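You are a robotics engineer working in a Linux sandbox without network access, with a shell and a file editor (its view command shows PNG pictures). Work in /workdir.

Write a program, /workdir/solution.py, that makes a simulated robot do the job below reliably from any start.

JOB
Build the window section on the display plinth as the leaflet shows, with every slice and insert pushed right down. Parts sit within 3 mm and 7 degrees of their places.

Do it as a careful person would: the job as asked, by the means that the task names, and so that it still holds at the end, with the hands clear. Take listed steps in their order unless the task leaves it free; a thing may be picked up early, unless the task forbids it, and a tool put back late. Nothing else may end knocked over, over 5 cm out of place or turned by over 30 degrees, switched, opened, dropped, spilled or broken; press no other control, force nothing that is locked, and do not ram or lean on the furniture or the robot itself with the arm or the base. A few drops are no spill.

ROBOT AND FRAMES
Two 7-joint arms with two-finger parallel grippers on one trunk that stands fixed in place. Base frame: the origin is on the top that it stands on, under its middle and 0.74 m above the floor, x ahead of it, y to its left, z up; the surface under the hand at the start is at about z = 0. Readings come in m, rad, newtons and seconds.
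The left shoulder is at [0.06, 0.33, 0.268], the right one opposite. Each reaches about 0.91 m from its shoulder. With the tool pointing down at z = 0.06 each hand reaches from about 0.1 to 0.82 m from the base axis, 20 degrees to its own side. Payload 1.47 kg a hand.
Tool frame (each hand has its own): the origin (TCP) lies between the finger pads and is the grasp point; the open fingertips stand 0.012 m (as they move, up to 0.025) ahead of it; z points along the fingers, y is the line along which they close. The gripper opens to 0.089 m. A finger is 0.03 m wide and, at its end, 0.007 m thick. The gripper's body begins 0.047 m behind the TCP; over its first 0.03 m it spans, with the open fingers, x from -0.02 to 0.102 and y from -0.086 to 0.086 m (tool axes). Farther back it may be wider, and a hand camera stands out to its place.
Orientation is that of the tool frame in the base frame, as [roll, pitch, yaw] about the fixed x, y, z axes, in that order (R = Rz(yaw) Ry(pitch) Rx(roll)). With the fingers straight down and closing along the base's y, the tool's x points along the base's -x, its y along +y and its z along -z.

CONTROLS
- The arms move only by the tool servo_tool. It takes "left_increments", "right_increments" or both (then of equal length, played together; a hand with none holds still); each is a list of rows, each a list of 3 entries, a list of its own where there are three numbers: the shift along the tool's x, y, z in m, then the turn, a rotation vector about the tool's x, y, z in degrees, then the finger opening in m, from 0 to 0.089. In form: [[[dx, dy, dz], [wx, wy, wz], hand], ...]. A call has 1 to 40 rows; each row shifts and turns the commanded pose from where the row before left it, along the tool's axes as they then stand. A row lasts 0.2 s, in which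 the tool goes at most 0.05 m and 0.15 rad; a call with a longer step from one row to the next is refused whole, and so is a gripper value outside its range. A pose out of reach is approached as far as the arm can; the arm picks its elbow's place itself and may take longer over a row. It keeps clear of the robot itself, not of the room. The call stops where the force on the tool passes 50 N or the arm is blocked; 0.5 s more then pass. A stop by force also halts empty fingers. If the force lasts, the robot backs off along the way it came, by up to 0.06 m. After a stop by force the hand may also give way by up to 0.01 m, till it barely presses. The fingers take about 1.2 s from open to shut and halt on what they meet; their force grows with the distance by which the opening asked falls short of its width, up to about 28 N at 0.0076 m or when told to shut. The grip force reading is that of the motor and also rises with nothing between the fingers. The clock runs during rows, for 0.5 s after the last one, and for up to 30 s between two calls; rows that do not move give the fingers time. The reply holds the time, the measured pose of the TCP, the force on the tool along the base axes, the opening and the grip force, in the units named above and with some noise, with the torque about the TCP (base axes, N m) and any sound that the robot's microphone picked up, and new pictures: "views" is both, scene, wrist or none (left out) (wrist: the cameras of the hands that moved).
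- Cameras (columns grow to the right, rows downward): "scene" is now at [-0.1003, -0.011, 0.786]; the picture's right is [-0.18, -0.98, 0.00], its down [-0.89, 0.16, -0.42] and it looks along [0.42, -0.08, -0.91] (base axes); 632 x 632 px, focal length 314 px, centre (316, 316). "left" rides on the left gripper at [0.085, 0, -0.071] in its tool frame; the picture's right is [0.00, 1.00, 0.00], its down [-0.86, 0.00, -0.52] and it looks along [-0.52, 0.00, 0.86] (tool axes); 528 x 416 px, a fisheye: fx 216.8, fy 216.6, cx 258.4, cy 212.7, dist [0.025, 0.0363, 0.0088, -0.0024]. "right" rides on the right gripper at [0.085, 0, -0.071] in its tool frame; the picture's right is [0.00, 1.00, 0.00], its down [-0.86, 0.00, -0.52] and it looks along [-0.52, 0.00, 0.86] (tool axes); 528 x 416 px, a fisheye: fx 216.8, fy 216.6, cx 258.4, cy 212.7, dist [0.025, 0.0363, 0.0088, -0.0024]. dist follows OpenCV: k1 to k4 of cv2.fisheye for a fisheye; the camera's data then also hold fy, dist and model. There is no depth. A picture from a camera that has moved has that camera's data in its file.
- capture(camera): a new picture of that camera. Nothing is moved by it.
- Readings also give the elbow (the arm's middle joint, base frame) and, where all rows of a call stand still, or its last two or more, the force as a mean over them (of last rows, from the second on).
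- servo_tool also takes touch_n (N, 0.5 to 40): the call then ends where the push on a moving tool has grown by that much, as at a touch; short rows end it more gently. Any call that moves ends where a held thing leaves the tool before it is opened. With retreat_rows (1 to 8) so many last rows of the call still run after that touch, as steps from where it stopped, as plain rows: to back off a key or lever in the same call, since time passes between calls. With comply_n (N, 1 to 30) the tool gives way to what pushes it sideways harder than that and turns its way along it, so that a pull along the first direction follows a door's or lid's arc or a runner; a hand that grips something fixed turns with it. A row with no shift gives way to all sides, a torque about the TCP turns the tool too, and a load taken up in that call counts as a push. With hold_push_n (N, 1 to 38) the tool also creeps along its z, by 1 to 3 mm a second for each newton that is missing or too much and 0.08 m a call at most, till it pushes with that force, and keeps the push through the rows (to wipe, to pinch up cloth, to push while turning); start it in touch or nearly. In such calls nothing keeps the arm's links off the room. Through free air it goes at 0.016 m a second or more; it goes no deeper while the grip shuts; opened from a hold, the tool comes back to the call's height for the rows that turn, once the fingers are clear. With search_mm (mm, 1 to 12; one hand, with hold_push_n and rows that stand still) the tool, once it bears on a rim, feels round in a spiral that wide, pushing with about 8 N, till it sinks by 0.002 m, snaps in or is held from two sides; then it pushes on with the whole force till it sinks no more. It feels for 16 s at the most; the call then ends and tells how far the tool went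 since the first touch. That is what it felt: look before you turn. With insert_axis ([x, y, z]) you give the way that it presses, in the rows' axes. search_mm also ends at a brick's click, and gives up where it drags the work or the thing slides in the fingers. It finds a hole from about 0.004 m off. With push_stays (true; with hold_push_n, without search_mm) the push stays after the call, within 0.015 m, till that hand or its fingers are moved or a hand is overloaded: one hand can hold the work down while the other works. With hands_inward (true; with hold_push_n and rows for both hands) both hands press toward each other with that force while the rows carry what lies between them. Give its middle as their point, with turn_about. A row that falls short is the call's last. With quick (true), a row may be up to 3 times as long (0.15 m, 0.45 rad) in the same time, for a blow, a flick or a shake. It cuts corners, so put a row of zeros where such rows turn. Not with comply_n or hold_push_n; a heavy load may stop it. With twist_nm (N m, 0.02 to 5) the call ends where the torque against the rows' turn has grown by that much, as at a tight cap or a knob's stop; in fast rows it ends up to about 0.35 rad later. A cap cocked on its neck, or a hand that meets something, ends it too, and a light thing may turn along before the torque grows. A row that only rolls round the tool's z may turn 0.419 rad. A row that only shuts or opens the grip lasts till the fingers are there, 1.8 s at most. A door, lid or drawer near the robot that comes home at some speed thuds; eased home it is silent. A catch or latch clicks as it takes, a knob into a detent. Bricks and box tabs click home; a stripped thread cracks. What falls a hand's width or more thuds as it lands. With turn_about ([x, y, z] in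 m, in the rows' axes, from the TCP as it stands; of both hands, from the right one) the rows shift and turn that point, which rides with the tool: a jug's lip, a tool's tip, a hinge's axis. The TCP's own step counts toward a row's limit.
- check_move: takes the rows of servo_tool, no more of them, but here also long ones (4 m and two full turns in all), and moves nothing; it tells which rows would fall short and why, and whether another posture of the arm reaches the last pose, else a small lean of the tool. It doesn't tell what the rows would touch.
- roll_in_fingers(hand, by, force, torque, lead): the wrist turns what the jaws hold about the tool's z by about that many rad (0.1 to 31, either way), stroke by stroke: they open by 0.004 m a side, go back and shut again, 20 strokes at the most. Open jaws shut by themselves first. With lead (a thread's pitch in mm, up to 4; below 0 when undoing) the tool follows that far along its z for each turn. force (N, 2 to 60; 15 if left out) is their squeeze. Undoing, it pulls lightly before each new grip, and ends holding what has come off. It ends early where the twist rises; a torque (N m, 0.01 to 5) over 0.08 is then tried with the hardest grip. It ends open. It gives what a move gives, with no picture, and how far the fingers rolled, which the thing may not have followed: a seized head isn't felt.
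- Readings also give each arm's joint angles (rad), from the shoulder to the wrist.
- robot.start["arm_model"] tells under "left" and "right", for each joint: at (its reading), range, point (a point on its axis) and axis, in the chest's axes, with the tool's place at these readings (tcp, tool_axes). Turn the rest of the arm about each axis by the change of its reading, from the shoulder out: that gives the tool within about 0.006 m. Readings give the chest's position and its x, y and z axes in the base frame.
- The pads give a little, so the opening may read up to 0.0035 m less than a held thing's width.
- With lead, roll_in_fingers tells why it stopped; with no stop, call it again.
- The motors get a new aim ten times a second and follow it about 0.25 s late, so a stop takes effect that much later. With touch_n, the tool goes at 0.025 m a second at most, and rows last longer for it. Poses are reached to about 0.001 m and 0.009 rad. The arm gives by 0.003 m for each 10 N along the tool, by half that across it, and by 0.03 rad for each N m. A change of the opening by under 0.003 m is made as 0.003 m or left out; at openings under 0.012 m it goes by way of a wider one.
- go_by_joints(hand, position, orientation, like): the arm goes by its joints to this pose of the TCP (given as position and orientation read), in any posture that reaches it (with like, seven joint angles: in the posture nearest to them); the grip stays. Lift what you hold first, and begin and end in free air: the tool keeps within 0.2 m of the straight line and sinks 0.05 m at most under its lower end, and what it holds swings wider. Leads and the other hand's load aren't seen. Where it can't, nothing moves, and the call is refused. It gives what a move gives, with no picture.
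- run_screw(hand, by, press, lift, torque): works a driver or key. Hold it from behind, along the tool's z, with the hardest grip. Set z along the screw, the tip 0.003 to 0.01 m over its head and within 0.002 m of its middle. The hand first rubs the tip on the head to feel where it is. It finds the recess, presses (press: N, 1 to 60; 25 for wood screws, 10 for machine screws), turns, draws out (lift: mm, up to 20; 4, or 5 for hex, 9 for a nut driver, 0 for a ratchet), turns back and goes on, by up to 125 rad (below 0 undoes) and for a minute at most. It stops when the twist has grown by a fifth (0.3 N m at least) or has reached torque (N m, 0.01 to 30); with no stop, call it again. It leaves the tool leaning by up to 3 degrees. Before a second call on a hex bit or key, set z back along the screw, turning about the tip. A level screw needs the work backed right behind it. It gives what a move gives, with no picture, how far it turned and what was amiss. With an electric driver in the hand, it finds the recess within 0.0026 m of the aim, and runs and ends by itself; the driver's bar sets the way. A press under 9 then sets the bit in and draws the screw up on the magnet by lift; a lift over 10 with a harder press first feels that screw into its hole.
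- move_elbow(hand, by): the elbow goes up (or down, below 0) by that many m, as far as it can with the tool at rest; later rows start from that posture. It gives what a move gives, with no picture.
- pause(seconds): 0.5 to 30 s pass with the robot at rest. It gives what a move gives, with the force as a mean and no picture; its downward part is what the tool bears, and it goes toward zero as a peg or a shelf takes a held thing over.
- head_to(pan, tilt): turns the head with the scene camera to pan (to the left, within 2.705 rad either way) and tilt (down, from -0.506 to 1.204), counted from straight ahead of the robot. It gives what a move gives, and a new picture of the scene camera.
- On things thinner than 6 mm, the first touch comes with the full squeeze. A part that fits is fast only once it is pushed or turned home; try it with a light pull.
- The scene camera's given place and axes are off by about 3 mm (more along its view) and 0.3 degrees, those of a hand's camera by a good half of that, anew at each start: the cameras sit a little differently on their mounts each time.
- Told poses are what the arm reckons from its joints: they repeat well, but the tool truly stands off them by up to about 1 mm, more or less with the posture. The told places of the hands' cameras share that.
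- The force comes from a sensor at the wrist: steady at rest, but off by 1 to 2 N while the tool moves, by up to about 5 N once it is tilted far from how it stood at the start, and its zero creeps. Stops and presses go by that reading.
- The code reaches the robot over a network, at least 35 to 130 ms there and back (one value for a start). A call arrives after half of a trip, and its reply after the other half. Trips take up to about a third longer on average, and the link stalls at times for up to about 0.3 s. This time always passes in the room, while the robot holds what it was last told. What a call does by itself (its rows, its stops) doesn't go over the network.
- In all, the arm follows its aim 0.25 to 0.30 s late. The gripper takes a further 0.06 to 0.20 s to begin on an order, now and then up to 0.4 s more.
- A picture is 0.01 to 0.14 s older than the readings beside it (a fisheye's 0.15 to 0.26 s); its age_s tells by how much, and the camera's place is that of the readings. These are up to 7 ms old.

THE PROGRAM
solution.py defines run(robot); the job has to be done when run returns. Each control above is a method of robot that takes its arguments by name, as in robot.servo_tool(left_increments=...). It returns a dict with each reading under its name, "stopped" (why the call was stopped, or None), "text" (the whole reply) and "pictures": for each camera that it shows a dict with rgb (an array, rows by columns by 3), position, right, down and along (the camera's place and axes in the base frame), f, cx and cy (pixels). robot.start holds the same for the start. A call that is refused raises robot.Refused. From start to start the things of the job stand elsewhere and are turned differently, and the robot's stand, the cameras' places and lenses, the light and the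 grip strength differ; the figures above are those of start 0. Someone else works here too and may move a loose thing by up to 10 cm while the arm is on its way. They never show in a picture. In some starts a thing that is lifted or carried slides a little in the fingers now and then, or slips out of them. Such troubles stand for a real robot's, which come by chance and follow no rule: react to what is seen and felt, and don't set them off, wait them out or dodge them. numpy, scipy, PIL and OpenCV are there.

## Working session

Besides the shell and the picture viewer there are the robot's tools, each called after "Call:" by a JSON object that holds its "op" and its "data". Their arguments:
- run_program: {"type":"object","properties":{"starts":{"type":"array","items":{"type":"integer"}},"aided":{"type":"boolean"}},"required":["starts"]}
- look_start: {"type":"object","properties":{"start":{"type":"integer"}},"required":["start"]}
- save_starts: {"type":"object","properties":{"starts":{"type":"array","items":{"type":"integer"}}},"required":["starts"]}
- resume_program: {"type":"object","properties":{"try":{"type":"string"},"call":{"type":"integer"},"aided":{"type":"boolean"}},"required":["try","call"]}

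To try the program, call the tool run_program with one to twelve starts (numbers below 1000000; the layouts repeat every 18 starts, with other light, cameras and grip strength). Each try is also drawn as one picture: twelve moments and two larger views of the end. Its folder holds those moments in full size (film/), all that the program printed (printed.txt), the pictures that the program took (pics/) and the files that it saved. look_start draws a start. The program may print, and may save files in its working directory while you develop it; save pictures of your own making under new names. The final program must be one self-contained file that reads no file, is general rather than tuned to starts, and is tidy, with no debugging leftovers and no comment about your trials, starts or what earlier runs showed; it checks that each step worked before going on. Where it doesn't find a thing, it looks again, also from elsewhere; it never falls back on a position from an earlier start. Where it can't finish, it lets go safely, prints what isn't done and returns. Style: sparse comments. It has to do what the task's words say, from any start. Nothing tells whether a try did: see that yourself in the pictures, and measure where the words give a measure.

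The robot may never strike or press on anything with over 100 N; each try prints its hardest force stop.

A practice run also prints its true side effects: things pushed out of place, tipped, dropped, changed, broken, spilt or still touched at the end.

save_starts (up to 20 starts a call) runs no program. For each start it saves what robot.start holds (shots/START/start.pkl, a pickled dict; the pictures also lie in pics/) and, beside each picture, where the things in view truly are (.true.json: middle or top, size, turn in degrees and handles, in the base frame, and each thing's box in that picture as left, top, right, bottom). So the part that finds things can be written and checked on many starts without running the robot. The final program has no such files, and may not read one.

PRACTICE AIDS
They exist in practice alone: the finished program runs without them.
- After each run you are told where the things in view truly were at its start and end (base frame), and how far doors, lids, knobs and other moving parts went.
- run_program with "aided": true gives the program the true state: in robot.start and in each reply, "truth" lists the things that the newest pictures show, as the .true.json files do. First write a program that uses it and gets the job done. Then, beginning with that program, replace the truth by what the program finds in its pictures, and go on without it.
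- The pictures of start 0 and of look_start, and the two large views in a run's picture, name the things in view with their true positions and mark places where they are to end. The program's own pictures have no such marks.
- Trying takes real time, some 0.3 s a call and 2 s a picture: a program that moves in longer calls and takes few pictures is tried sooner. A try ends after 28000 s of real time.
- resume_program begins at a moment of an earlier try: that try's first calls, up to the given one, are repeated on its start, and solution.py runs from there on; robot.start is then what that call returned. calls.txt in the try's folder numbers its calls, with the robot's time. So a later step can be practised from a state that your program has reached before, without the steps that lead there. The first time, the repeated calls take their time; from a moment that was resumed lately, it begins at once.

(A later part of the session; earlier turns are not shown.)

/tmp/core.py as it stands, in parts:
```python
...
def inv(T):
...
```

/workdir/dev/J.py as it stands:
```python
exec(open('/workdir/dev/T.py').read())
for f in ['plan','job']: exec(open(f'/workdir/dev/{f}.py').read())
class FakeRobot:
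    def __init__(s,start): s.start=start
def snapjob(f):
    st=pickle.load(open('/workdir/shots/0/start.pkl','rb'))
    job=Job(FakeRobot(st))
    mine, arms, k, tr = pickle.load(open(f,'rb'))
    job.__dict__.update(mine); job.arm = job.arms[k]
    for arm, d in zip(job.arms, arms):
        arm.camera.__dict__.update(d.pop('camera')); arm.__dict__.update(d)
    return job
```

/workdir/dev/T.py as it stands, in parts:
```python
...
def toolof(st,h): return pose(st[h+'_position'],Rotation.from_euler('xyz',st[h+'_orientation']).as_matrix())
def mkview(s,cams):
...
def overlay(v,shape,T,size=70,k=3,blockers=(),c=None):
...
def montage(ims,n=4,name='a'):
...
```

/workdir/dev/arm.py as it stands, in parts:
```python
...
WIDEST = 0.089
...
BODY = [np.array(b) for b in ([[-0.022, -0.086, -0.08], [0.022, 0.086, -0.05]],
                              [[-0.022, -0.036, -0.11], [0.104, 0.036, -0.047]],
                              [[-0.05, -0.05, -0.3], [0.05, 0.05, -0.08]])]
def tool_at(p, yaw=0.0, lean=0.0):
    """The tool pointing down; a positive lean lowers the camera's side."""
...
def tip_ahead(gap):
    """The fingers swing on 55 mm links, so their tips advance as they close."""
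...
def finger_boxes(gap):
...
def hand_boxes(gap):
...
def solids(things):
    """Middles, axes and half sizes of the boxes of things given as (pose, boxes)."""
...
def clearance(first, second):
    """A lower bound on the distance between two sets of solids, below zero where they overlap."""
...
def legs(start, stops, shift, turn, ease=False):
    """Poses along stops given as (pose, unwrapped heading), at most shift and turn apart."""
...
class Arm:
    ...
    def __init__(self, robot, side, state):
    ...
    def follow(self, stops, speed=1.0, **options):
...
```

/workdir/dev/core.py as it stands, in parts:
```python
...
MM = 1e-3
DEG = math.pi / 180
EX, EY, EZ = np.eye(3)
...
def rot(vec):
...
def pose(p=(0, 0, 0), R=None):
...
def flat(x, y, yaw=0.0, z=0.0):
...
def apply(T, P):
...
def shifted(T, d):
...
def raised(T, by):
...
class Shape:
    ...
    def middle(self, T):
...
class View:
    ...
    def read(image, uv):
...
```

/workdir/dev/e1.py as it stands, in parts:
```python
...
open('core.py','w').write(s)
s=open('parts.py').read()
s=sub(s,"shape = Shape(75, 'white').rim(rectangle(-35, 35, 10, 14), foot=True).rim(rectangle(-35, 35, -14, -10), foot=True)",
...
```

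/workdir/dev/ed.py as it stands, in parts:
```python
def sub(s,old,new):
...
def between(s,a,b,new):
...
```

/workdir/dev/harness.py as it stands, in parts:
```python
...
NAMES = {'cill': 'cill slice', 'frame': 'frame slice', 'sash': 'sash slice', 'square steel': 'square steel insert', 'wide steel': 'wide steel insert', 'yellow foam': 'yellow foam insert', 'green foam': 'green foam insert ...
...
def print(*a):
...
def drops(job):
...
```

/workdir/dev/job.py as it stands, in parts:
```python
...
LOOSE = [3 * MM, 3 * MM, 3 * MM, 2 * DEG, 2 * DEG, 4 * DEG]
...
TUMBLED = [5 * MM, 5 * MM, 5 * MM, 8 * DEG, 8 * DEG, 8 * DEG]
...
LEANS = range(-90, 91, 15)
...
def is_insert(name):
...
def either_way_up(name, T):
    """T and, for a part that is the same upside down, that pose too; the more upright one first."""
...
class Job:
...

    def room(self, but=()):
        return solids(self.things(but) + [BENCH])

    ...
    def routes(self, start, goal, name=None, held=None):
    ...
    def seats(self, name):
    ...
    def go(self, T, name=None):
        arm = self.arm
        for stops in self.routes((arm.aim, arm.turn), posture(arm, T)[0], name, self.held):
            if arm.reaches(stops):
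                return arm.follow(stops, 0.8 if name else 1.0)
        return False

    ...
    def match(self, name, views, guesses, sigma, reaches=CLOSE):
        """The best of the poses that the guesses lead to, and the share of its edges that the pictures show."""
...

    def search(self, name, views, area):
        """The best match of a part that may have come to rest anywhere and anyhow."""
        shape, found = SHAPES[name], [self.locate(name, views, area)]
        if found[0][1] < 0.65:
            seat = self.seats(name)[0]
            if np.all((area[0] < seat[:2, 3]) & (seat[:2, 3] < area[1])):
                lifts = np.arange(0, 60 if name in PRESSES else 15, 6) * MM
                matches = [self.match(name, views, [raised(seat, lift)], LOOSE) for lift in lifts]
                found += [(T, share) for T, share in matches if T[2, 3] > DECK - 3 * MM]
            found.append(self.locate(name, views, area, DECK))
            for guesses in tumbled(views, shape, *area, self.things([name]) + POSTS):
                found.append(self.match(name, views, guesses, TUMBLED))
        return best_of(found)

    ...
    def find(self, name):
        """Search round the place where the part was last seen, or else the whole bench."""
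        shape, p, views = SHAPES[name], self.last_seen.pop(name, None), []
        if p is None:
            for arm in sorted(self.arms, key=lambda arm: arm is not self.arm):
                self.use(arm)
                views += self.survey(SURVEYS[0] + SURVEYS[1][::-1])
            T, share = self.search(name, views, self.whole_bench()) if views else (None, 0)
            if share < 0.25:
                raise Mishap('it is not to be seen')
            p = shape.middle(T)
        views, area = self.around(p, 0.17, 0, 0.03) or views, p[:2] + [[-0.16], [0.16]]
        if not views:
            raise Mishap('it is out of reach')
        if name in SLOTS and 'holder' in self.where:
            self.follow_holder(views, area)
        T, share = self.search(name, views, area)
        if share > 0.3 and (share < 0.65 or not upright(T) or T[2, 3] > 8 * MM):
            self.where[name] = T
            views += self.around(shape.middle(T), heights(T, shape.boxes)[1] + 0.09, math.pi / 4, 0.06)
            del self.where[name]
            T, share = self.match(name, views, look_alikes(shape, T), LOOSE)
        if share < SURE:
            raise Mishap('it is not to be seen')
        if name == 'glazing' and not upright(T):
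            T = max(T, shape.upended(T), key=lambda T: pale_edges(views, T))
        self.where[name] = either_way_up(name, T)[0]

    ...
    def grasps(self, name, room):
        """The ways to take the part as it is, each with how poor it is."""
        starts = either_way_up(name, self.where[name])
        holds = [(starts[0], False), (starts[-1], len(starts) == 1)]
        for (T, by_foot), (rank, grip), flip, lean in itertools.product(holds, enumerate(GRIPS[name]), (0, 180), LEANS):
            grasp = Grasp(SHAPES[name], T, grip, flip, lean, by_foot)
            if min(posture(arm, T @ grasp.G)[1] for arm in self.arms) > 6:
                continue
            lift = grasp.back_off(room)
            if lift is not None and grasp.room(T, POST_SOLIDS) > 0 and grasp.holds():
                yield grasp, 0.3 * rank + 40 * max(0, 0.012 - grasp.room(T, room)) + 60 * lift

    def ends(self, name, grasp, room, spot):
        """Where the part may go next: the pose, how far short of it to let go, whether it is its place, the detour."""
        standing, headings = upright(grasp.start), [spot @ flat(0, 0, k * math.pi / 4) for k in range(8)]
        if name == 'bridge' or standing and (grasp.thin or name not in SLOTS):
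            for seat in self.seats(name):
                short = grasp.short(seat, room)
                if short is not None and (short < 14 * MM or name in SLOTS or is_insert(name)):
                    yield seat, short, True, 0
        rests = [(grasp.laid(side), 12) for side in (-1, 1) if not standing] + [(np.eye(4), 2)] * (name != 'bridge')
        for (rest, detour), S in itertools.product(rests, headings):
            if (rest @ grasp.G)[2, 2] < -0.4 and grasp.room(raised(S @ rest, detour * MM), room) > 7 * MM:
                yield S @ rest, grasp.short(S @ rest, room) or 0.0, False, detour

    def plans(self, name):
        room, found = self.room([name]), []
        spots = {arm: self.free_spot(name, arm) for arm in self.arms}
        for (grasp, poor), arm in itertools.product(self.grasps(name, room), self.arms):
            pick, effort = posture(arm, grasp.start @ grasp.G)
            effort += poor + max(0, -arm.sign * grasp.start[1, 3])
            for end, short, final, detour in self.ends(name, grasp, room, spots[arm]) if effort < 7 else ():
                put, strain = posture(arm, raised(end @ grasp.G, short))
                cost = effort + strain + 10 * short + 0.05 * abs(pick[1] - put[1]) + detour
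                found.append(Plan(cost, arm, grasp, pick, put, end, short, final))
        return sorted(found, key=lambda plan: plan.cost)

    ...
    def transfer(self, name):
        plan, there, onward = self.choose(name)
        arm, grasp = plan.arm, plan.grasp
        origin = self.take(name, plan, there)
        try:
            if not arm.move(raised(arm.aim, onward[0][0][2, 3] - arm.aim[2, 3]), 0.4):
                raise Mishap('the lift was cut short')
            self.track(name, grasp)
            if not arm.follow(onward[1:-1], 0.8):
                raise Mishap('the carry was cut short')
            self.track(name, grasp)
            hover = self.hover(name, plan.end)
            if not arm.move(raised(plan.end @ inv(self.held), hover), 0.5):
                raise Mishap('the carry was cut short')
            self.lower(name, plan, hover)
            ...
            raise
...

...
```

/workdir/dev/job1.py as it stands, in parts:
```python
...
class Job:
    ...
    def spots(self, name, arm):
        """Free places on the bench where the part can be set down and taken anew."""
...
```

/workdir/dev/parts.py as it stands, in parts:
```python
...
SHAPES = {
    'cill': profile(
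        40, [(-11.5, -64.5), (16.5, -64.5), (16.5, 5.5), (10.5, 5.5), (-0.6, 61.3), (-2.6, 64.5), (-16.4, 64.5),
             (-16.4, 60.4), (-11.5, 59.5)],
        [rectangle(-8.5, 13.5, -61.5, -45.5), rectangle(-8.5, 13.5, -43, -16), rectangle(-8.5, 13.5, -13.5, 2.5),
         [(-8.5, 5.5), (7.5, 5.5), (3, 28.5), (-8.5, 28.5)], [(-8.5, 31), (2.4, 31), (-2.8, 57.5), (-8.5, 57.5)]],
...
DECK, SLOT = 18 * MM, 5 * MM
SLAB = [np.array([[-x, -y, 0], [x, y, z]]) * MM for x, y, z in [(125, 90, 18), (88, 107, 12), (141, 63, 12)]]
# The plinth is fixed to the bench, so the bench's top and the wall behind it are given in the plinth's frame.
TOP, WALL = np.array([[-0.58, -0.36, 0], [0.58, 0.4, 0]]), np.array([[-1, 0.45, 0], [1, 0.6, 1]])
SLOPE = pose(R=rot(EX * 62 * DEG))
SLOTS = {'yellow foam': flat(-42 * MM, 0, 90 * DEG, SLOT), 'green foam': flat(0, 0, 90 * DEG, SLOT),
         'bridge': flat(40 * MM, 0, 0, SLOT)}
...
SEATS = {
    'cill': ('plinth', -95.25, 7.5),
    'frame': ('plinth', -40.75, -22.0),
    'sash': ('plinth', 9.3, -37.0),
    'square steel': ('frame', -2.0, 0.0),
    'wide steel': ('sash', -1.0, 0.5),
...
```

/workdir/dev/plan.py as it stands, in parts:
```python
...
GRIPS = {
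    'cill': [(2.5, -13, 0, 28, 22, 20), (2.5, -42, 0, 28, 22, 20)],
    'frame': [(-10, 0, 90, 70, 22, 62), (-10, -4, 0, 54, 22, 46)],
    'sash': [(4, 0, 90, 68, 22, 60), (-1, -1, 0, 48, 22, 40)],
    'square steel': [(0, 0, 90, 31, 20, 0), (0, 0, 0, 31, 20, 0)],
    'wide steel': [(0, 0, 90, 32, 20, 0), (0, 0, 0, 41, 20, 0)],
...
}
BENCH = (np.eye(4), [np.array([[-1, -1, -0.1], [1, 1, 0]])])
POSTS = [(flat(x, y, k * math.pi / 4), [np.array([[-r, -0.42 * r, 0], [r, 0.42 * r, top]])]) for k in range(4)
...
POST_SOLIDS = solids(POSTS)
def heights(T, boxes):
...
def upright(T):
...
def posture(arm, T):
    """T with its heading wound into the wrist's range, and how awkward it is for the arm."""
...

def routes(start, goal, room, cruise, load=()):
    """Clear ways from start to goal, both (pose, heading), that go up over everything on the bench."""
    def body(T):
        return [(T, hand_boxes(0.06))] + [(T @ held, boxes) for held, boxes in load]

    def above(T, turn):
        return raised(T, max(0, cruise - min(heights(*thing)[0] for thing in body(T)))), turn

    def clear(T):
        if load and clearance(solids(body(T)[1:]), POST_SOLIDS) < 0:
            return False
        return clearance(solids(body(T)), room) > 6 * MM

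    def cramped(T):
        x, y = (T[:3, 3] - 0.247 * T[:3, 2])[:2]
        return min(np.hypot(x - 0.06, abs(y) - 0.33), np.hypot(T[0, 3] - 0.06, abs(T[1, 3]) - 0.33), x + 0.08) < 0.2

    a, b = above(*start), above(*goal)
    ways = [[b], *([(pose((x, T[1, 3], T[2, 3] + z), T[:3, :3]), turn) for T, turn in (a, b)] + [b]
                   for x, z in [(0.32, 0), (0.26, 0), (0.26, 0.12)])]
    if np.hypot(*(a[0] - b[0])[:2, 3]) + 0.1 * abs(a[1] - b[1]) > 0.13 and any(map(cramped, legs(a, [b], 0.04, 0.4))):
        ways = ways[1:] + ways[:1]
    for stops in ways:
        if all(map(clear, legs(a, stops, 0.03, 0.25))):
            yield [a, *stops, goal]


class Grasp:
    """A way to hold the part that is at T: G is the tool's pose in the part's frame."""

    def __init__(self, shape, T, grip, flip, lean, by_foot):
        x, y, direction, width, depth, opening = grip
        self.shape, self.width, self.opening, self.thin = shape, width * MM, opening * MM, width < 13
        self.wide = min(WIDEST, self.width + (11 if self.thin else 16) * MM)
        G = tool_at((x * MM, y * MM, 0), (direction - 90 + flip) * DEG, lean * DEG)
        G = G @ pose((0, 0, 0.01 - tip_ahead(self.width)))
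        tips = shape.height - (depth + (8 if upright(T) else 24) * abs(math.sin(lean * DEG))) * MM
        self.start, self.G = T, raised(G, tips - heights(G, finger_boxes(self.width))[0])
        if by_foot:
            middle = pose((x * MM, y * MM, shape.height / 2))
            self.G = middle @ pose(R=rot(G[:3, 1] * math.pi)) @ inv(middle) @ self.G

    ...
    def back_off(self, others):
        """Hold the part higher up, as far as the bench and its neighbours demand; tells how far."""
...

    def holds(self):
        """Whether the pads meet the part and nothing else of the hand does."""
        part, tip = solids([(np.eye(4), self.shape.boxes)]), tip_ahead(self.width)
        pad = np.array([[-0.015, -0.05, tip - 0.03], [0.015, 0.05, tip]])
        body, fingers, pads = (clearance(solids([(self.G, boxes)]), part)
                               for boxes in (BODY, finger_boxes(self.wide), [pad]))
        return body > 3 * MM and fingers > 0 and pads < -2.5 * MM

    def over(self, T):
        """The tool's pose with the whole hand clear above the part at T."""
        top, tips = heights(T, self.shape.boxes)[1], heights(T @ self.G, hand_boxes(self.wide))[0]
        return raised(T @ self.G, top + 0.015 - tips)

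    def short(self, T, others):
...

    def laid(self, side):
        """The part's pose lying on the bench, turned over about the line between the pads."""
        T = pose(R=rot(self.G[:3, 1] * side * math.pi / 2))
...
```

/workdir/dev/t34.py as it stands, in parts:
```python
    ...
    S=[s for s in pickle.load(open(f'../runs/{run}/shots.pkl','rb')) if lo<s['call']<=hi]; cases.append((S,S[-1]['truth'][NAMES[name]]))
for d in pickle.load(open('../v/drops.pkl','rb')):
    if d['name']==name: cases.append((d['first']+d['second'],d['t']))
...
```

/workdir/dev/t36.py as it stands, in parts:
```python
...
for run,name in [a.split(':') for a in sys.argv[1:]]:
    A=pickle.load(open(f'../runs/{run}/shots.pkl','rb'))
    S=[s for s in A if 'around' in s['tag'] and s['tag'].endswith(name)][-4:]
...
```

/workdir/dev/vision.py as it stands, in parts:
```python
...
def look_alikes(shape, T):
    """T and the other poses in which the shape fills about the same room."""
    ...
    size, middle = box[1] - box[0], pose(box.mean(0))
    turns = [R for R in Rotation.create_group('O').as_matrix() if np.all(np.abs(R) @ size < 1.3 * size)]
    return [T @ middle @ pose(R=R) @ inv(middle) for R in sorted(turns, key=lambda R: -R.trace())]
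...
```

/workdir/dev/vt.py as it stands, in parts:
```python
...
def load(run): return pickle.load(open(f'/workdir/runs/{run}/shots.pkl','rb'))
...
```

View /workdir/v/a.png

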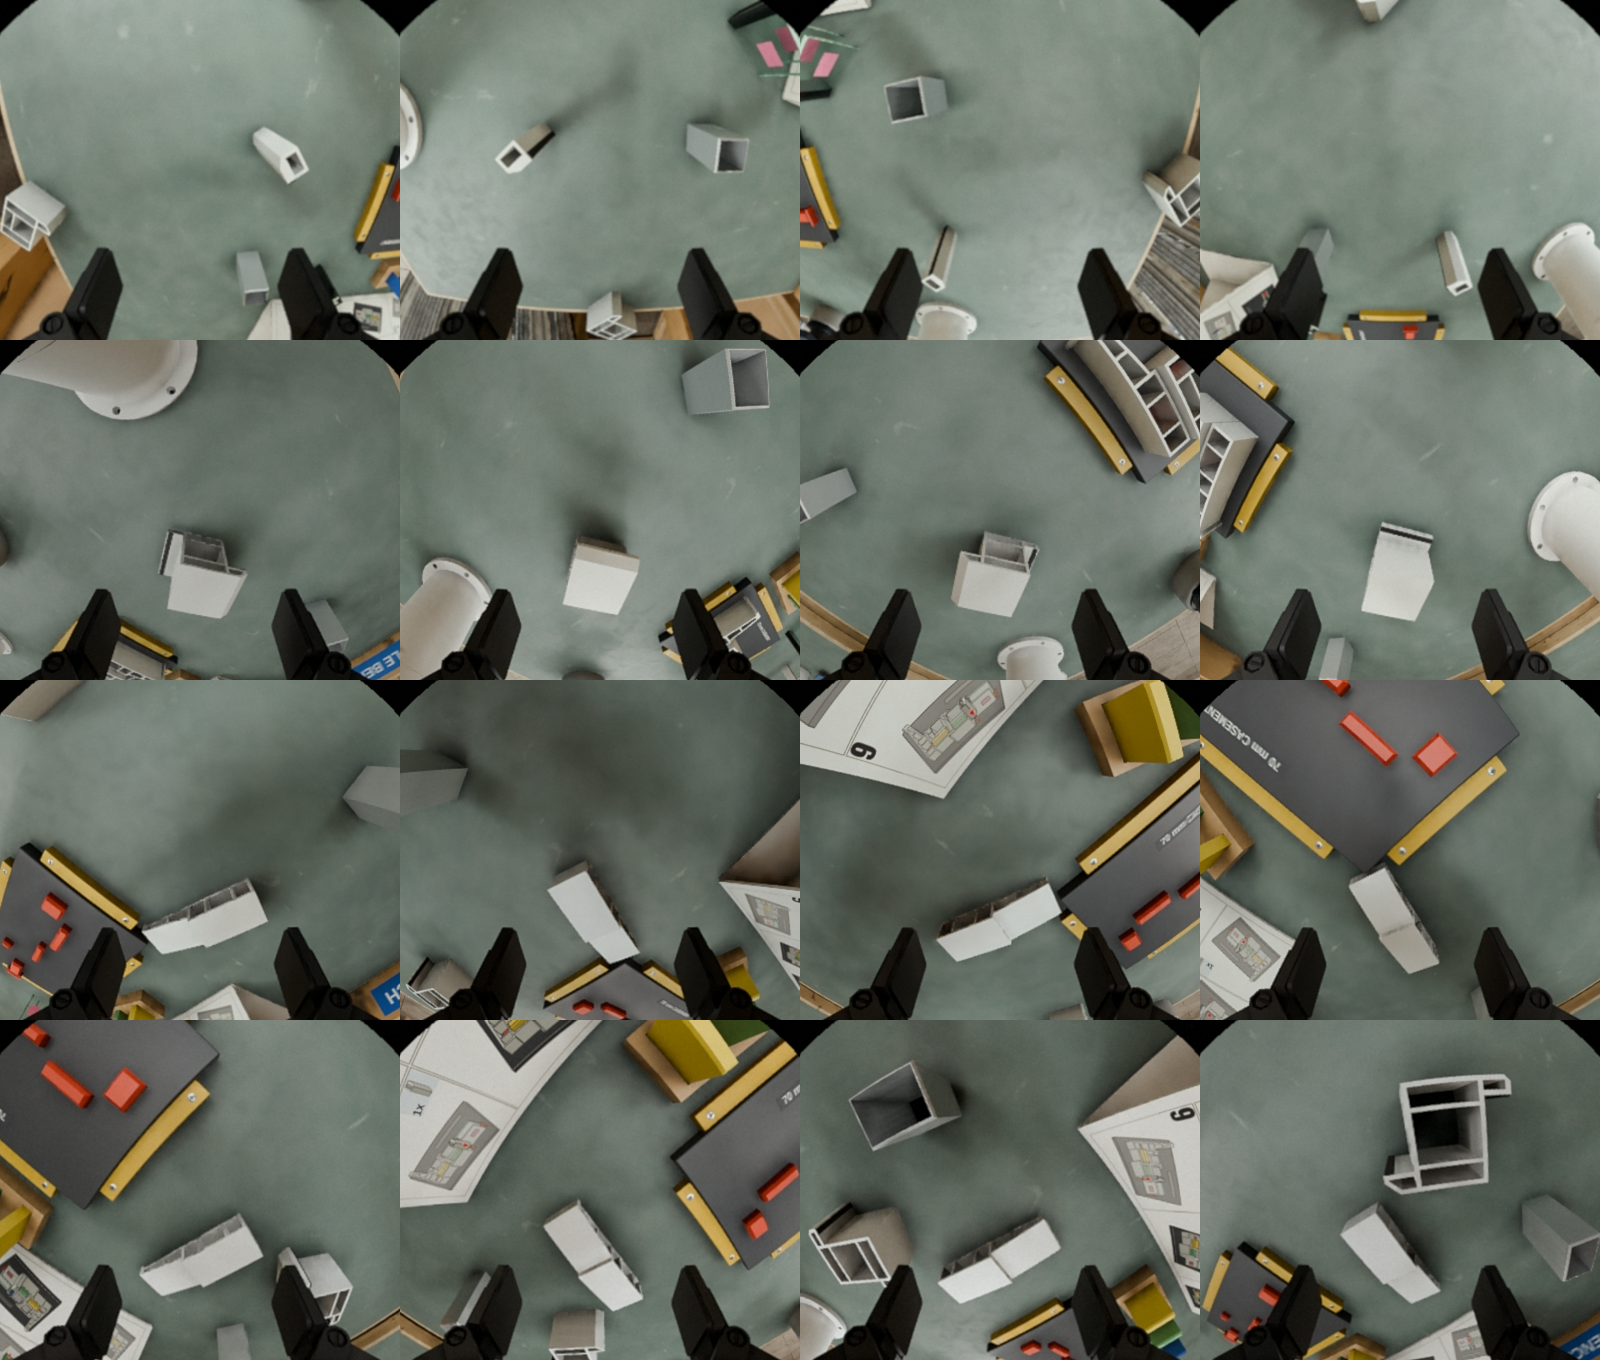

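```bash
cd /workdir/dev; grep -v "no go" ../runs/036_start46/log.txt | awk '/FORCED SLIP sash/{f=1} f' | head -16 | cut -c1-170; python3 t31.py 036_start46 167 180 sash;  grep -v "no go" ../runs/036_start45/log.txt | awk '/carry was/{f=1} f' | head -12 | cut -c1-170
```

```text
[166 291] FORCED SLIP sash [249.6 286.6 113.9]
[167 293] PRINT sash: the lift was cut short
[180 308]   locate sash q 0.13 [273.9 214.   -0. ] err [10.9 -1.  -4. ] yaw -89.9 tilt 0/90
[180 308]   locate sash q 0.15 [266.4 222.4  18. ] err [ 3.4  7.4 14. ] yaw 0.8 tilt 0/90
[180 308]   search sash q 0.33 err [0.1 1.2 7.1] yaw 0.2 tilt 90/90
[192 336]   match find sash 7 q 0.38 moved [ -5.8   1.6   0.2  -0.8   0.3 178. ] err [-0.2  1.3  0.8] yaw -178.0 tilt 91/90
[192 336] PRINT sash: it is not to be seen
[242 412]   locate sash q 0.15 [266.3 228.1  -0. ] err [ 3.3 13.1 -4. ] yaw -90.7 tilt 0/90
[242 412]   locate sash q 0.18 [343.9 -27.7  18. ] err [  80.9 -242.7   14. ] yaw -28.4 tilt 0/90
[242 412]   search sash q 0.61 err [-0.9  0.5  0.7] yaw 0.2 tilt 90/90
[256 457]   locate sash q 0.11 [291.8  69.9   0. ] err [  28.8 -145.1   -4. ] yaw -28.8 tilt 0/90
[256 457]   locate sash q 0.11 [277.1  60.3  18. ] err [  14.1 -154.7   14. ] yaw 146.4 tilt 0/90
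[256 457]   search sash q 0.53 err [-0.6  0.7  0.4] yaw 0.2 tilt 90/90
[268 482]   match find sash 8 q 0.56 moved [-0.1 -0.1  0.  -0.   0.   0.2] err [-0.7  0.6  0.3] yaw 0.2 tilt 90/90
[268 482] PRINT sash: no arm can take it
[280 504]   locate sash q 0.10 [265.7 227.9  -0. ] err [ 2.7 12.9 -4. ] yaw -91.3 tilt 0/90
{'name': 'sash slice', 'centre': [0.263, 0.215, 0.034], 'size': [0.086, 0.068, 0.06], 'yaw': 29.0, 'tilt': 90, 'foot_top_z': [0.0, 0.068]}
['leaflet', 'plinth', 'holder', 'glazing', 'bead', 'square steel', 'wide steel', 'yellow foam', 'green foam', 'bridge', 'cill', 'frame']
[0.3 0.3 0.2]
3
[263.7 210.6  43.5] q 0.33 err [-0.7  0.8 10.6] tilt 90/90 yaw 29/29.0
[128.5 266.9 112.9] q 0.14 err [-137.8   54.    86.9] tilt 83/90 yaw 35/29.0
[147.7 314.4 111. ] q 0.10 err [-122.3   97.    75.5] tilt 83/90 yaw -7/29.0
[140 264] PRINT frame: the carry was cut short
[152 284]   locate frame q 0.05 [ 482.  -358.2    0. ] err [106.  315.8   0. ] yaw -47.6 tilt 0/0
[152 284]   locate frame q 0.09 [ 479.4 -278.8   18. ] err [103.4 395.2  18. ] yaw -102.3 tilt 0/0
[152 284]   search frame q 0.11 err [-149.6  294.3   80.7] yaw -50.3 tilt 90/0
[152 284] PRINT frame: it is not to be seen
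[202 364]   locate frame q 0.16 [ 347.3 -629.7    0. ] err [-28.7  44.3   0. ] yaw -0.1 tilt 0/0
[202 364]   locate frame q 0.12 [465.4 -98.   18. ] err [ 89.4 576.   18. ] yaw -47.4 tilt 0/0
[202 364]   search frame q 0.22 err [-342.4 1092.6   80.9] yaw 44.6 tilt 91/0
[202 364] PRINT frame: it is not to be seen
[252 452]   locate frame q 0.16 [ 347.1 -629.5    0. ] err [-28.9  44.5   0. ] yaw 0.2 tilt 0/0
[252 452]   locate frame q 0.11 [ 334.4 -627.4   18. ] err [-41.6  46.6  18. ] yaw -0.2 tilt 0/0
[252 452]   search frame q 0.19 err [-337.   833.6   87.8] yaw -53.3 tilt 88/0
```

```bash
cd /workdir/dev; mkdir -p old3; cp core.py parts.py vision.py arm.py plan.py job.py harness.py old3/; cat > e4.py <<'EOF'
from ed import *
s=open('parts.py').read()
s=sub(s,"np.array([[-0.58, -0.36, 0], [0.58, 0.4, 0]])","np.array([[-0.64, -0.4, 0], [0.64, 0.42, 0]])")
open('parts.py','w').write(s)

s=open('plan.py').read()
s=sub(s,"(-10, -4, 0, 54, 22, 46)],","(-10, -4, 0, 54, 22, 46), (0, 24, 0, 74, 22, 66)],")
s=sub(s,"(-1, -1, 0, 48, 22, 40)],","(-1, -1, 0, 48, 22, 40), (9, 22, 0, 68, 22, 60), (-10, -26, 0, 66, 22, 58)],")
s=sub(s,"BENCH = (np","""# The sides on which a part stands firm and can be taken again, where that isn't all four.
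SIDES = {'cill': [-EY], 'frame': [-EX, EY], 'sash': [EY, -EY], 'bridge': [EY, -EY]}
BENCH = (np""")
s=between(s,"def routes(start","class Grasp:",'''def routes(start, goal, room, cruise, load=()):
    """Clear ways from start to goal, both (pose, heading), over the things on the bench; a load is kept low."""
    def body(T):
        return [(T, hand_boxes(0.06))] + [(T @ held, boxes) for held, boxes in load]

    def above(T, turn, level):
        return raised(T, max(0, level - min(heights(*thing)[0] for thing in body(T)))), turn

    def clear(T, margin):
        if load and clearance(solids(body(T)[1:]), POST_SOLIDS) < 0:
            return False
        return clearance(solids(body(T)), room) > margin

    def cramped(T):
        x, y = (T[:3, 3] - 0.247 * T[:3, 2])[:2]
        return min(np.hypot(x - 0.06, abs(y) - 0.33), np.hypot(T[0, 3] - 0.06, abs(T[1, 3]) - 0.33), x + 0.08) < 0.2

    def way(level, detour):
        ends = [above(*start, level), above(*goal, level)]
        bends = [(pose((detour[0], T[1, 3], T[2, 3] + detour[1]), T[:3, :3]), turn) for T, turn in ends if detour]
        return [ends[0], *bends, ends[1]]

    a, b = way(cruise, None)
    detours = [None, (0.32, 0), (0.26, 0), (0.26, 0.12)]
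    if np.hypot(*(a[0] - b[0])[:2, 3]) + 0.1 * abs(a[1] - b[1]) > 0.13 and any(map(cramped, legs(a, [b], 0.04, 0.4))):
        detours = detours[1:] + detours[:1]
    levels = [(level, 18 * MM) for level in (0.052, 0.08, 0.1) if load] + [(cruise, 6 * MM)]
    for detour in detours:
        for level, margin in levels:
            stops = way(level, detour)
            if all(clear(T, margin) for T in [stops[0][0], *legs(stops[0], stops[1:], 0.02, 0.2)]):
                yield [*stops, goal]
                break


def faces(name):
    """Each grip with how poor it is, and a frame on the face that the hand comes from: z outward, y across the pads."""
    height = SHAPES[name].height
    for rank, (x, y, direction, *size) in enumerate(GRIPS[name]):
        top, poor = flat(x * MM, y * MM, (direction - 90) * DEG, height), 0.3 * rank + (rank > 1)
        yield top, size, poor
        if SHAPES[name].turns == 1:
            yield top @ pose((0, 0, -height), rot(EY * math.pi)), size, poor
    if name == 'cill':
        for x, outward in [(16.5, EX), (-11.5, -EX)]:
            axes = np.column_stack([np.cross(EZ, outward), EZ, outward])
            yield pose((x * MM, -8 * MM, height / 2), axes), (40, 10, 32), 0


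def laid(shape, side):
    """The shape's pose on the bench with that side down."""
    T = pose(R=rot(np.cross(EZ, side) * math.pi / 2))
    return shifted(T, -shape.middle(T) * (1, 1, 0) - EZ * heights(T, shape.boxes)[0])


''')
s=between(s,"    def __init__(self, shape, T, grip","    def room(self",'''    def __init__(self, shape, T, face, size, flip, lean):
        self.shape, self.start = shape, T
        self.width, depth, self.opening = np.multiply(size, MM)
        self.thin = self.width < 13 * MM
        self.wide = min(WIDEST, self.width + (11 if self.thin else 16) * MM)
        G = tool_at((0, 0, 0), flip * DEG, lean * DEG) @ pose((0, 0, 0.01 - tip_ahead(self.width)))
        depth += (8 if upright(T) else 24) * MM * abs(math.sin(lean * DEG))
        self.G = face @ raised(G, -depth - heights(G, finger_boxes(self.width))[0])

''')
s=between(s,"    def holds(self","    def over(self",'''    def holds(self):
        """Whether the pads meet the part and nothing else of the hand does."""
        part, tip = solids([(np.eye(4), self.shape.boxes)]), tip_ahead(self.width)
        pad = np.array([[-0.015, -0.05, tip - 0.03], [0.015, 0.05, tip]])
        body, pads = (clearance(solids([(self.G, boxes)]), part) for boxes in (BODY, [pad]))
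        return body > 3 * MM and pads < -2.5 * MM and self.frees(self.start, self.wide)

    def frees(self, T, gap):
        """Whether the hand, so far open, can go straight up from the part at T."""
        sweep = solids([(raised(T @ self.G, lift), hand_boxes(gap)) for lift in np.arange(0, 0.1, 0.012)])
        return clearance(sweep, solids([(T, self.shape.boxes)])) > 0

''')
s=s[:s.index("\n    def laid(self")]
open('plan.py','w').write(s)

s=open('job.py').read()
s=between(s,"        starts = either_way_up(name, self.where[name])\n","    def plans(self",'''        starts = either_way_up(name, self.where[name])
        for T, (face, size, poor), flip, lean in itertools.product(starts, faces(name), (0, 180), LEANS):
            grasp = Grasp(SHAPES[name], T, face, size, flip, lean)
            if min(posture(arm, T @ grasp.G)[1] for arm in self.arms) > 6:
                continue
            lift = grasp.back_off(room)
            if lift is not None and grasp.room(T, POST_SOLIDS) > 0 and grasp.holds():
                yield grasp, poor + 40 * max(0, 0.012 - grasp.room(T, room)) + 60 * lift

    def ends(self, name, grasp, room, arm, spot):
        """Where the part may go next: the pose, how far short of it to let go, whether it is its place, the detour."""
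        standing, gap = upright(grasp.start), grasp.width + 4 * MM
        if name == 'bridge' or standing and (grasp.thin or name not in SLOTS):
            for seat in self.seats(name):
                short = grasp.short(seat, room)
                if short is not None and (short < 14 * MM or name in SLOTS or is_insert(name)):
                    yield seat, short, True, 0
        rests = [laid(grasp.shape, side) for side in SIDES.get(name, [EX, EY, -EX, -EY]) if not standing]
        for rest in rests + [np.eye(4)] * (name != 'bridge'):
            if (rest @ grasp.G)[2, 2] > -0.4 or not grasp.frees(rest, gap):
                continue
            for k in range(8):
                end, detour = spot @ flat(0, 0, k * math.pi / 4) @ rest, 2
                if not upright(end):
                    top = math.atan2(end[1, 2], end[0, 2])
                    regrips = [tool_at(end[:3, 3], top, 45 * DEG), tool_at(end[:3, 3], top + math.pi, -45 * DEG)]
                    detour = 10 + sum(posture(arm, T)[1] for T in regrips)
                if grasp.room(raised(end, 8 * MM), room) > 7 * MM:
                    yield end, grasp.short(end, room) or 0.0, False, detour

''')
s=sub(s,"self.ends(name, grasp, room, spots[arm])","self.ends(name, grasp, room, arm, spots[arm])")
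s=sub(s,"""                found.append(self.match(name, views, guesses, TUMBLED))""","""                found.append(self.match(name, views, guesses + self.grounded(name, guesses), TUMBLED))""")
s=sub(s,"""    def search(self, name""",'''    def grounded(self, name, poses):
        """The poses, each put down on the bench or on the plinth's deck."""
        shape, floors = SHAPES[name], []
        for T in poses:
            inside = np.abs(apply(inv(self.where['plinth']), shape.middle(T))) < SLAB[0][1]
            floors.append(DECK * inside[:2].all())
        return [raised(T, floor - heights(T, shape.boxes)[0]) for T, floor in zip(poses, floors)]

    def search(self, name''')
s=sub(s,"""            T, share = self.match(name, views, look_alikes(shape, T), LOOSE)
""","""            guesses = look_alikes(shape, T)
            T, share = self.match(name, views, guesses + self.grounded(name, guesses), LOOSE)
""")
s=sub(s,"arm.follow(onward[1:-1], 0.8)","arm.follow(onward[1:-1], 0.6)")
s=sub(s,"0.8 if name else 1.0","0.6 if name else 1.0")
open('job.py','w').write(s)
EOF
python3 e4.py
cat > mkeps.py <<'EOF'
exec(open('J.py').read())
import os
E=[]
for d in pickle.load(open('../v/drops.pkl','rb')): E.append(dict(name=d['name'],first=d['first'],second=d['second'],t=d['t'],run='031_%s'%d['st'],p=d['p']))
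for run in sorted(glob.glob('../runs/*')):
    if os.path.basename(run)<'035' or not os.path.exists(run+'/shots.pkl'): continue
    A=pickle.load(open(run+'/shots.pkl','rb')); groups=[]; prev=False
    for s in A:
        hit='around/circle' in s['tag'] and not s['tag'].endswith('end') and 'review' not in s['tag']
        if hit:
            name=[n for n in SEATS if s['tag'].endswith(' '+n)][-1]; second=name in s['where']
            if not prev or (groups[-1]['second'] and not second) or (not second and len(groups[-1]['first'])>=4): groups.append(dict(name=name,first=[],second=[],run=os.path.basename(run)))
            groups[-1]['second' if second else 'first'].append(s)
        prev=hit
    seen=[]
    for g in groups:
        if not g['first']: continue
        g['t']=t=(g['first']+g['second'])[-1]['truth'].get(NAMES[g['name']])
        g['p']=np.mean([toolof(s['state'],s['hand'])[:3,3] for s in g['first']],0)
        if not t or np.abs(g['p'][:2]-t['centre'][:2]).max()>0.15: continue
        if any(n==g['name'] and np.linalg.norm(np.subtract(c,t['centre']))<0.012 for n,c in seen): continue
        seen.append((g['name'],t['centre'])); E.append(g)
for e in E:
    for s in e['first']+e['second']:
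        W=s['where']
        if np.abs(W['plinth'][:3,:3].T@W['plinth'][:3,:3]-np.eye(3)).max()>1e-6: W['plinth']=flat(*W['plinth'][:2,3],-math.pi/2)
pickle.dump(E,open('../v/eps.pkl','wb')); print(len(E))
EOF
python3 mkeps.py
cat > t37.py <<'EOF'
exec(open('J.py').read())
E=pickle.load(open('../v/eps.pkl','rb'))
job=Job(FakeRobot(pickle.load(open('/workdir/shots/0/start.pkl','rb'))))
sel=[int(a) for a in sys.argv[1:]] or range(len(E))
def lean(T): return round(math.atan2(-T[2,0],-T[2,2])/DEG)
def side(T): k=np.argmax(np.abs(T[2,:3])); return '-+'[int(T[2,k]>0)]+'xyz'[k]
for i in sel:
    d=E[i]; t=d['t']; name=d['name']; shape=SHAPES[name]
    cams={}; views=[mkview(s,cams) for s in d['first']]; job.where=dict(d['first'][0]['where']); job.where.pop(name,None)
    if d['run'][:3]=='031':
        for e in E[:i]:
            if e['run']==d['run']: job.where.pop(e['name'],None)
    t0=time.time(); area=d['p'][:2]+[[-0.16],[0.16]]
    T,q=job.search(name,views,area); q0=q
    if q>0.3 and (q<0.65 or not upright(T) or T[2,3]>8*MM):
        views+=[mkview(s,cams) for s in d['second']]; G=look_alikes(shape,T)
        T,q=job.match(name,views,G+job.grounded(name,G),LOOSE)
    t1=time.time()
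    if d['run'][:3] in ('031','035'):
        for n in SEATS:
            if n==name: break
            job.where[n]=job.seats(n)[0]
    job.where[name]=either_way_up(name,T)[0]
    P=job.plans(name)
    print(i,d['run'],name,f'q {q0:.2f} {q:.2f} err {(shape.middle(T)-t["centre"])/MM} {side(T)} tilt {t["tilt"]} {t1-t0:.0f}s {time.time()-t1:.0f}s n {len(P)}',
      *[f'| {p.cost:.1f} {p.arm.side[0]} w{p.grasp.width/MM:.0f} {lean(p.pick[0])}>{lean(p.put[0])} {side(p.end)} s{p.short/MM:.0f} {"F" if p.final else ""}' for p in P[:1]],flush=True)
EOF
export OMP_NUM_THREADS=1; n=$(python3 -c "import pickle;print(len(pickle.load(open('../v/eps.pkl','rb'))))"); python3 t37.py $(seq 0 2 $((n-1))) > /tmp/a.txt & python3 t37.py $(seq 1 2 $((n-1))) > /tmp/b.txt; wait; sort -n /tmp/a.txt /tmp/b.txt
```

```text
60
0 031_0 bridge q 0.66 0.76 err [-0.   0.3 -0.6] +x tilt 103 4s 1s n 26 | 5.3 r w28 -32>45 +z s17 F
1 031_0 green foam q 0.78 0.70 err [-0.9  1.5 -0.2] -y tilt 93 5s 1s n 125 | 7.3 r w41 -42>45 +z s0 
2 031_0 yellow foam q 0.76 0.77 err [-0.3  0.4  0.4] +z tilt 27 4s 1s n 232 | 2.6 r w12 -27>0 +z s0 
3 031_0 bead q 0.83 0.79 err [ 0.  -0.6  0.5] -y tilt 90 7s 1s n 135 | 13.9 r w20 0>0 -y s0 
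4 031_0 glazing q 0.67 0.66 err [-0.6 -0.8 -0.2] -y tilt 90 33s 1s n 220 | 6.9 r w70 -45>45 +z s0 
5 031_0 square steel q 0.64 0.68 err [-0.4 -0.6  0.2] -x tilt 90 7s 1s n 142 | 6.4 r w31 -45>45 +z s0 
6 031_0 wide steel q 0.70 0.62 err [-1.3  0.3  0.4] +y tilt 90 5s 1s n 366 | 6.6 l w41 -45>45 +z s0 
7 031_1 bridge q 0.69 0.64 err [ 0.8 -0.3  0.1] -x tilt 106 3s 1s n 33 | 4.7 r w28 13>-60 +z s0 F
8 031_1 green foam q 0.78 0.74 err [ 0.3 -0.6 -0.1] -z tilt 41 4s 1s n 154 | 3.5 l w41 -41>0 +z s0 
9 031_1 bead q 0.74 0.74 err [ 0.6 -0.7 -0. ] +z tilt 0 1s 1s n 392 | 0.1 r w20 0>0 +z s11 F
10 031_1 glazing q 0.72 0.72 err [ 0.4 -0.2 -0.6] +z tilt 0 1s 1s n 401 | 0.1 r w28 0>0 +z s0 F
11 031_1 square steel q 0.67 0.67 err [-0.2 -0.2 -0.1] +z tilt 0 0s 1s n 396 | 0.0 r w31 0>0 +z s0 F
12 031_1 wide steel q 0.76 0.76 err [-1.1 -0.1 -0.1] +z tilt 0 0s 1s n 520 | 0.0 l w32 0>0 +z s0 F
13 031_3 bridge q 0.62 0.61 err [-0.2  0.3 -0.2] -x tilt 106 3s 1s n 32 | 4.6 r w28 13>-60 +z s0 F
14 031_3 green foam q 0.64 0.65 err [-0.3  0.7 -0.4] +y tilt 95 3s 1s n 131 | 6.8 r w41 -39>45 +z s0 
15 031_3 yellow foam q 0.75 0.77 err [-0.2  0.5  0. ] -y tilt 90 3s 1s n 59 | 6.7 l w47 -45>45 +z s0 
16 031_3 bead q 0.69 0.66 err [0.1 0.4 0.2] -x tilt 90 5s 1s n 208 | 6.9 r w23 -45>45 +z s0 
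17 031_3 glazing q 0.58 0.58 err [-1.   0.5  0.3] -y tilt 90 30s 1s n 137 | 14.4 r w70 0>0 -y s0 
18 031_3 square steel q 0.75 0.64 err [-0.6  0.3  0.8] -y tilt 90 7s 1s n 224 | 6.7 r w31 -45>45 +z s0 
19 031_3 wide steel q 0.69 0.67 err [-0.9  0.8  0.5] +x tilt 90 8s 1s n 268 | 6.6 l w32 -45>45 +z s0 
20 031_4 bridge q 0.61 0.62 err [0.5 0.2 0.2] +x tilt 90 3s 1s n 0
21 031_4 green foam q 0.72 0.74 err [ 0.5 -1.1 -0.7] -z tilt 38 4s 1s n 151 | 3.4 r w41 7>-30 +z s0 
22 031_4 bead q 0.81 0.81 err [ 0.8 -0.3 -0. ] +z tilt 0 1s 1s n 378 | 0.1 r w20 0>0 +z s11 F
23 031_4 glazing q 0.62 0.65 err [ 0.6 -0.1  0.2] +y tilt 90 32s 1s n 233 | 6.7 r w70 -45>45 +z s0 
24 031_4 square steel q 0.64 0.67 err [0.5 0.2 0.5] +y tilt 90 9s 1s n 273 | 6.7 r w31 -45>45 +z s0 
25 031_4 wide steel q 0.71 0.63 err [ 1.5 -1.6  0.4] +y tilt 90 7s 1s n 332 | 6.6 l w41 -45>45 +z s0 
26 031_6 bridge q 0.84 0.78 err [-0.4  0.4 -0.1] +z tilt 36 3s 1s n 47 | 1.3 r w28 6>-30 +z s7 F
27 031_6 yellow foam q 0.79 0.84 err [-0.8  0.4  0. ] -y tilt 109 4s 1s n 130 | 6.6 r w47 -26>45 +z s0 
28 031_6 bead q 0.78 0.78 err [-0.8  0.1 -0. ] +z tilt 0 1s 1s n 413 | 0.1 r w20 0>0 +z s11 F
29 031_6 glazing q 0.67 0.67 err [-0.8  0.   0.1] +y tilt 90 30s 1s n 268 | 7.1 r w70 -45>45 +z s0 
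30 031_6 square steel q 0.59 0.68 err [-0.8  0.4  0.4] -y tilt 90 6s 1s n 224 | 6.6 r w31 -45>45 +z s0 
31 031_6 wide steel q 0.65 0.71 err [-0.8  1.3  0.1] +y tilt 90 6s 1s n 319 | 6.8 l w41 -45>45 +z s0 
32 031_12 bridge q 0.66 0.65 err [ 0.1 -0.5 -0.9] +x tilt 74 3s 1s n 40 | 5.3 l w28 14>-60 +z s20 F
33 031_12 green foam q 0.62 0.68 err [ 0.7 -1.3  0.2] -y tilt 95 3s 1s n 116 | 6.9 l w41 -40>45 +z s0 
34 031_12 bead q 0.72 0.66 err [ 0.1 -0.4 -0.8] +x tilt 90 8s 1s n 226 | 7.4 r w23 -45>45 +z s0 
35 031_12 glazing q 0.61 0.60 err [ 0.3 -0.7 -0.5] -y tilt 90 31s 1s n 298 | 6.9 r w70 -45>45 +z s0 
36 031_12 square steel q 0.65 0.65 err [ 0.6  0.  -0.1] +z tilt 0 0s 1s n 384 | 0.0 r w31 0>0 +z s0 F
37 031_12 wide steel q 0.72 0.72 err [ 0.9 -0.7 -0.1] +z tilt 0 1s 1s n 312 | 0.1 l w32 0>0 +z s0 F
38 035_start0 green foam q 0.78 0.75 err [-0.5  1.5 -0.5] +y tilt 90 4s 1s n 63 | 15.2 r w41 0>0 -y s0 
39 035_start0 yellow foam q 0.77 0.78 err [ 0.3 -0.3 -0.3] +x tilt 77 4s 1s n 211 | 5.3 r w12 -31>45 +z s0 
40 035_start0 yellow foam q 0.79 0.79 err [-1.7  0.5  1.1] -z tilt 0 4s 2s n 431 | 0.9 l w12 0>0 +z s26 F
41 035_start0 bead q 0.71 0.71 err [-0.6 -0.1 -0.1] +z tilt 0 1s 1s n 324 | 0.3 r w20 0>0 +z s11 F
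42 035_start0 glazing q 0.67 0.67 err [-0.2 -0.2 -0.4] +y tilt 90 34s 1s n 198 | 6.8 r w70 -45>45 +z s0 
43 035_start0 square steel q 0.61 0.61 err [-0.4 -0.4  0. ] +y tilt 90 7s 1s n 65 | 14.4 r w31 0>0 -y s0 
44 035_start0 wide steel q 0.76 0.76 err [-1.2  0.9 -0. ] +z tilt 0 1s 1s n 528 | 0.9 l w32 -15>-15 +z s0 F
45 035_start3 green foam q 0.69 0.67 err [-0.2  0.4 -0.4] -z tilt 39 4s 1s n 153 | 3.5 r w41 9>-30 +z s0 
46 035_start3 green foam q 0.70 0.70 err [-0.9  0.5  0. ] +z tilt 0 3s 1s n 383 | 0.3 r w12 0>0 +z s25 F
47 035_start3 bead q 0.87 0.81 err [-0.6  0.1  0.5] -y tilt 90 6s 1s n 210 | 7.0 r w20 30>-60 +z s0 
48 035_start3 glazing q 0.59 0.60 err [-0.9  0.6  0. ] -y tilt 90 32s 1s n 136 | 14.4 r w70 0>0 -y s0 
49 035_start3 glazing q 0.45 0.50 err [-0.2  0.7 -0.4] -z tilt 180 84s 0s n 35 | 17.5 r w28 45>-45 +x s0 
50 035_start3 square steel q 0.69 0.65 err [-0.  -0.2  0.9] +x tilt 90 7s 1s n 124 | 6.3 r w31 -45>45 +z s0 
51 035_start3 square steel q 0.64 0.65 err [-0.2  0.7  0.3] +z tilt 0 6s 1s n 394 | 0.0 r w31 0>0 +z s0 F
52 035_start3 wide steel q 0.73 0.70 err [-0.5  0.2  0.7] -x tilt 90 7s 1s n 253 | 6.7 l w32 -45>45 +z s0 
53 035_start3 wide steel q 0.65 0.67 err [-0.7  1.1 -0.6] +z tilt 0 9s 1s n 479 | 0.0 l w32 0>0 +z s0 F
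54 036_start45 frame q 0.68 0.55 err [-0.  -0.5 -0.4] +x tilt 90 20s 1s n 203 | 7.1 r w70 30>-60 +z s0 
55 036_start46 cill q 0.88 0.87 err [-1.1  0.9 -0.1] +z tilt 0 11s 1s n 369 | 0.1 r w28 0>0 +z s0 F
56 036_start46 frame q 0.90 0.90 err [-0.4 -0.5 -0.3] +z tilt 0 2s 2s n 556 | 0.4 r w70 0>0 +z s0 F
57 036_start46 sash q 0.36 0.46 err [-1.1  0.3  1.3] +x tilt 90 22s 0s n 0
58 036_start49 cill q 0.63 0.55 err [-0.2  0.5  0.5] +x tilt 90 9s 0s n 43 | 18.1 r w40 -43>45 +y s0 
59 036_start52 cill q 0.64 0.58 err [-1.6  0.2  0.5] +x tilt 90 11s 0s n 34 | 18.2 l w40 43>-45 +y s0 
```

```bash
cd /workdir/dev; sed -i 's/np.abs(R) @ size < 1.3 \* size/np.abs(R) @ size < 1.45 * size/' vision.py; cat > t38.py <<'EOF'
exec(open('J.py').read())
E=pickle.load(open('../v/eps.pkl','rb'))
job=Job(FakeRobot(pickle.load(open('/workdir/shots/0/start.pkl','rb'))))
def side(T): k=np.argmax(np.abs(T[2,:3])); return '-+'[int(T[2,k]>0)]+'xyz'[k]
ims=[]
for i in [int(a) for a in sys.argv[1:]]:
    d=E[i]; t=d['t']; name=d['name']; shape=SHAPES[name]
    cams={}; views=[mkview(s,cams) for s in d['first']]; job.where=dict(d['first'][0]['where']); job.where.pop(name,None)
    area=d['p'][:2]+[[-0.16],[0.16]]
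    T,q=job.search(name,views,area); print(i,name,q,side(T),t)
    views+=[mkview(s,cams) for s in d['second']]; G=look_alikes(shape,T)
    R=sorted([job.match(name,views,[g],LOOSE) for g in G+job.grounded(name,G)],key=lambda r:-r[1])
    print('   ',*[f'{q:.2f}{side(T)}{T[:2,2]}' for T,q in R[:8]])
    ims+=[overlay(v,shape,R[0][0],65) for v in views[-4:]]
montage(ims)
EOF
python3 t38.py 54 57 58
```

```text
54 frame 0.6824741640190025 +x {'name': 'frame slice', 'centre': [0.383, -0.252, 0.037], 'size': [0.074, 0.07, 0.05], 'yaw': 95.0, 'tilt': 90, 'foot_top_z': [0.0, 0.074]}
    0.55+x[-1.  -0.1] 0.55+x[-1.  -0.1] 0.52+x[1.  0.1] 0.52+x[1.  0.1] 0.49-x[1.  0.1] 0.46-x[-1.  -0.1] 0.35-x[1.  0.1] 0.31-x[-1.  -0.1]
57 sash 0.356011874749973 +x {'name': 'sash slice', 'centre': [0.263, 0.215, 0.034], 'size': [0.086, 0.068, 0.06], 'yaw': 29.0, 'tilt': 90, 'foot_top_z': [0.0, 0.068]}
    0.70+y[ 0.5 -0.9] 0.69+y[ 0.5 -0.9] 0.57-y[ 0.5 -0.9] 0.46+x[-0.5  0.9] 0.46+x[-0.5  0.9] 0.44-y[ 0.5 -0.9] 0.44-x[-0.5  0.9] 0.39-x[-0.5  0.9]
58 cill 0.6266341215988243 +x {'name': 'cill slice', 'centre': [0.472, 0.039, 0.014], 'size': [0.033, 0.129, 0.04], 'yaw': 73.0, 'tilt': 90, 'foot_top_z': [-0.005, 0.033]}
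    0.55+x[ 1.  -0.3] 0.55+x[ 1.  -0.3] 0.36-x[-1.   0.3] 0.34-x[-1.   0.3] 0.25-x[ 1.  -0.3] 0.24+x[-1.   0.3] 0.24+x[-1.   0.3] 0.24-x[ 1.  -0.3]
```

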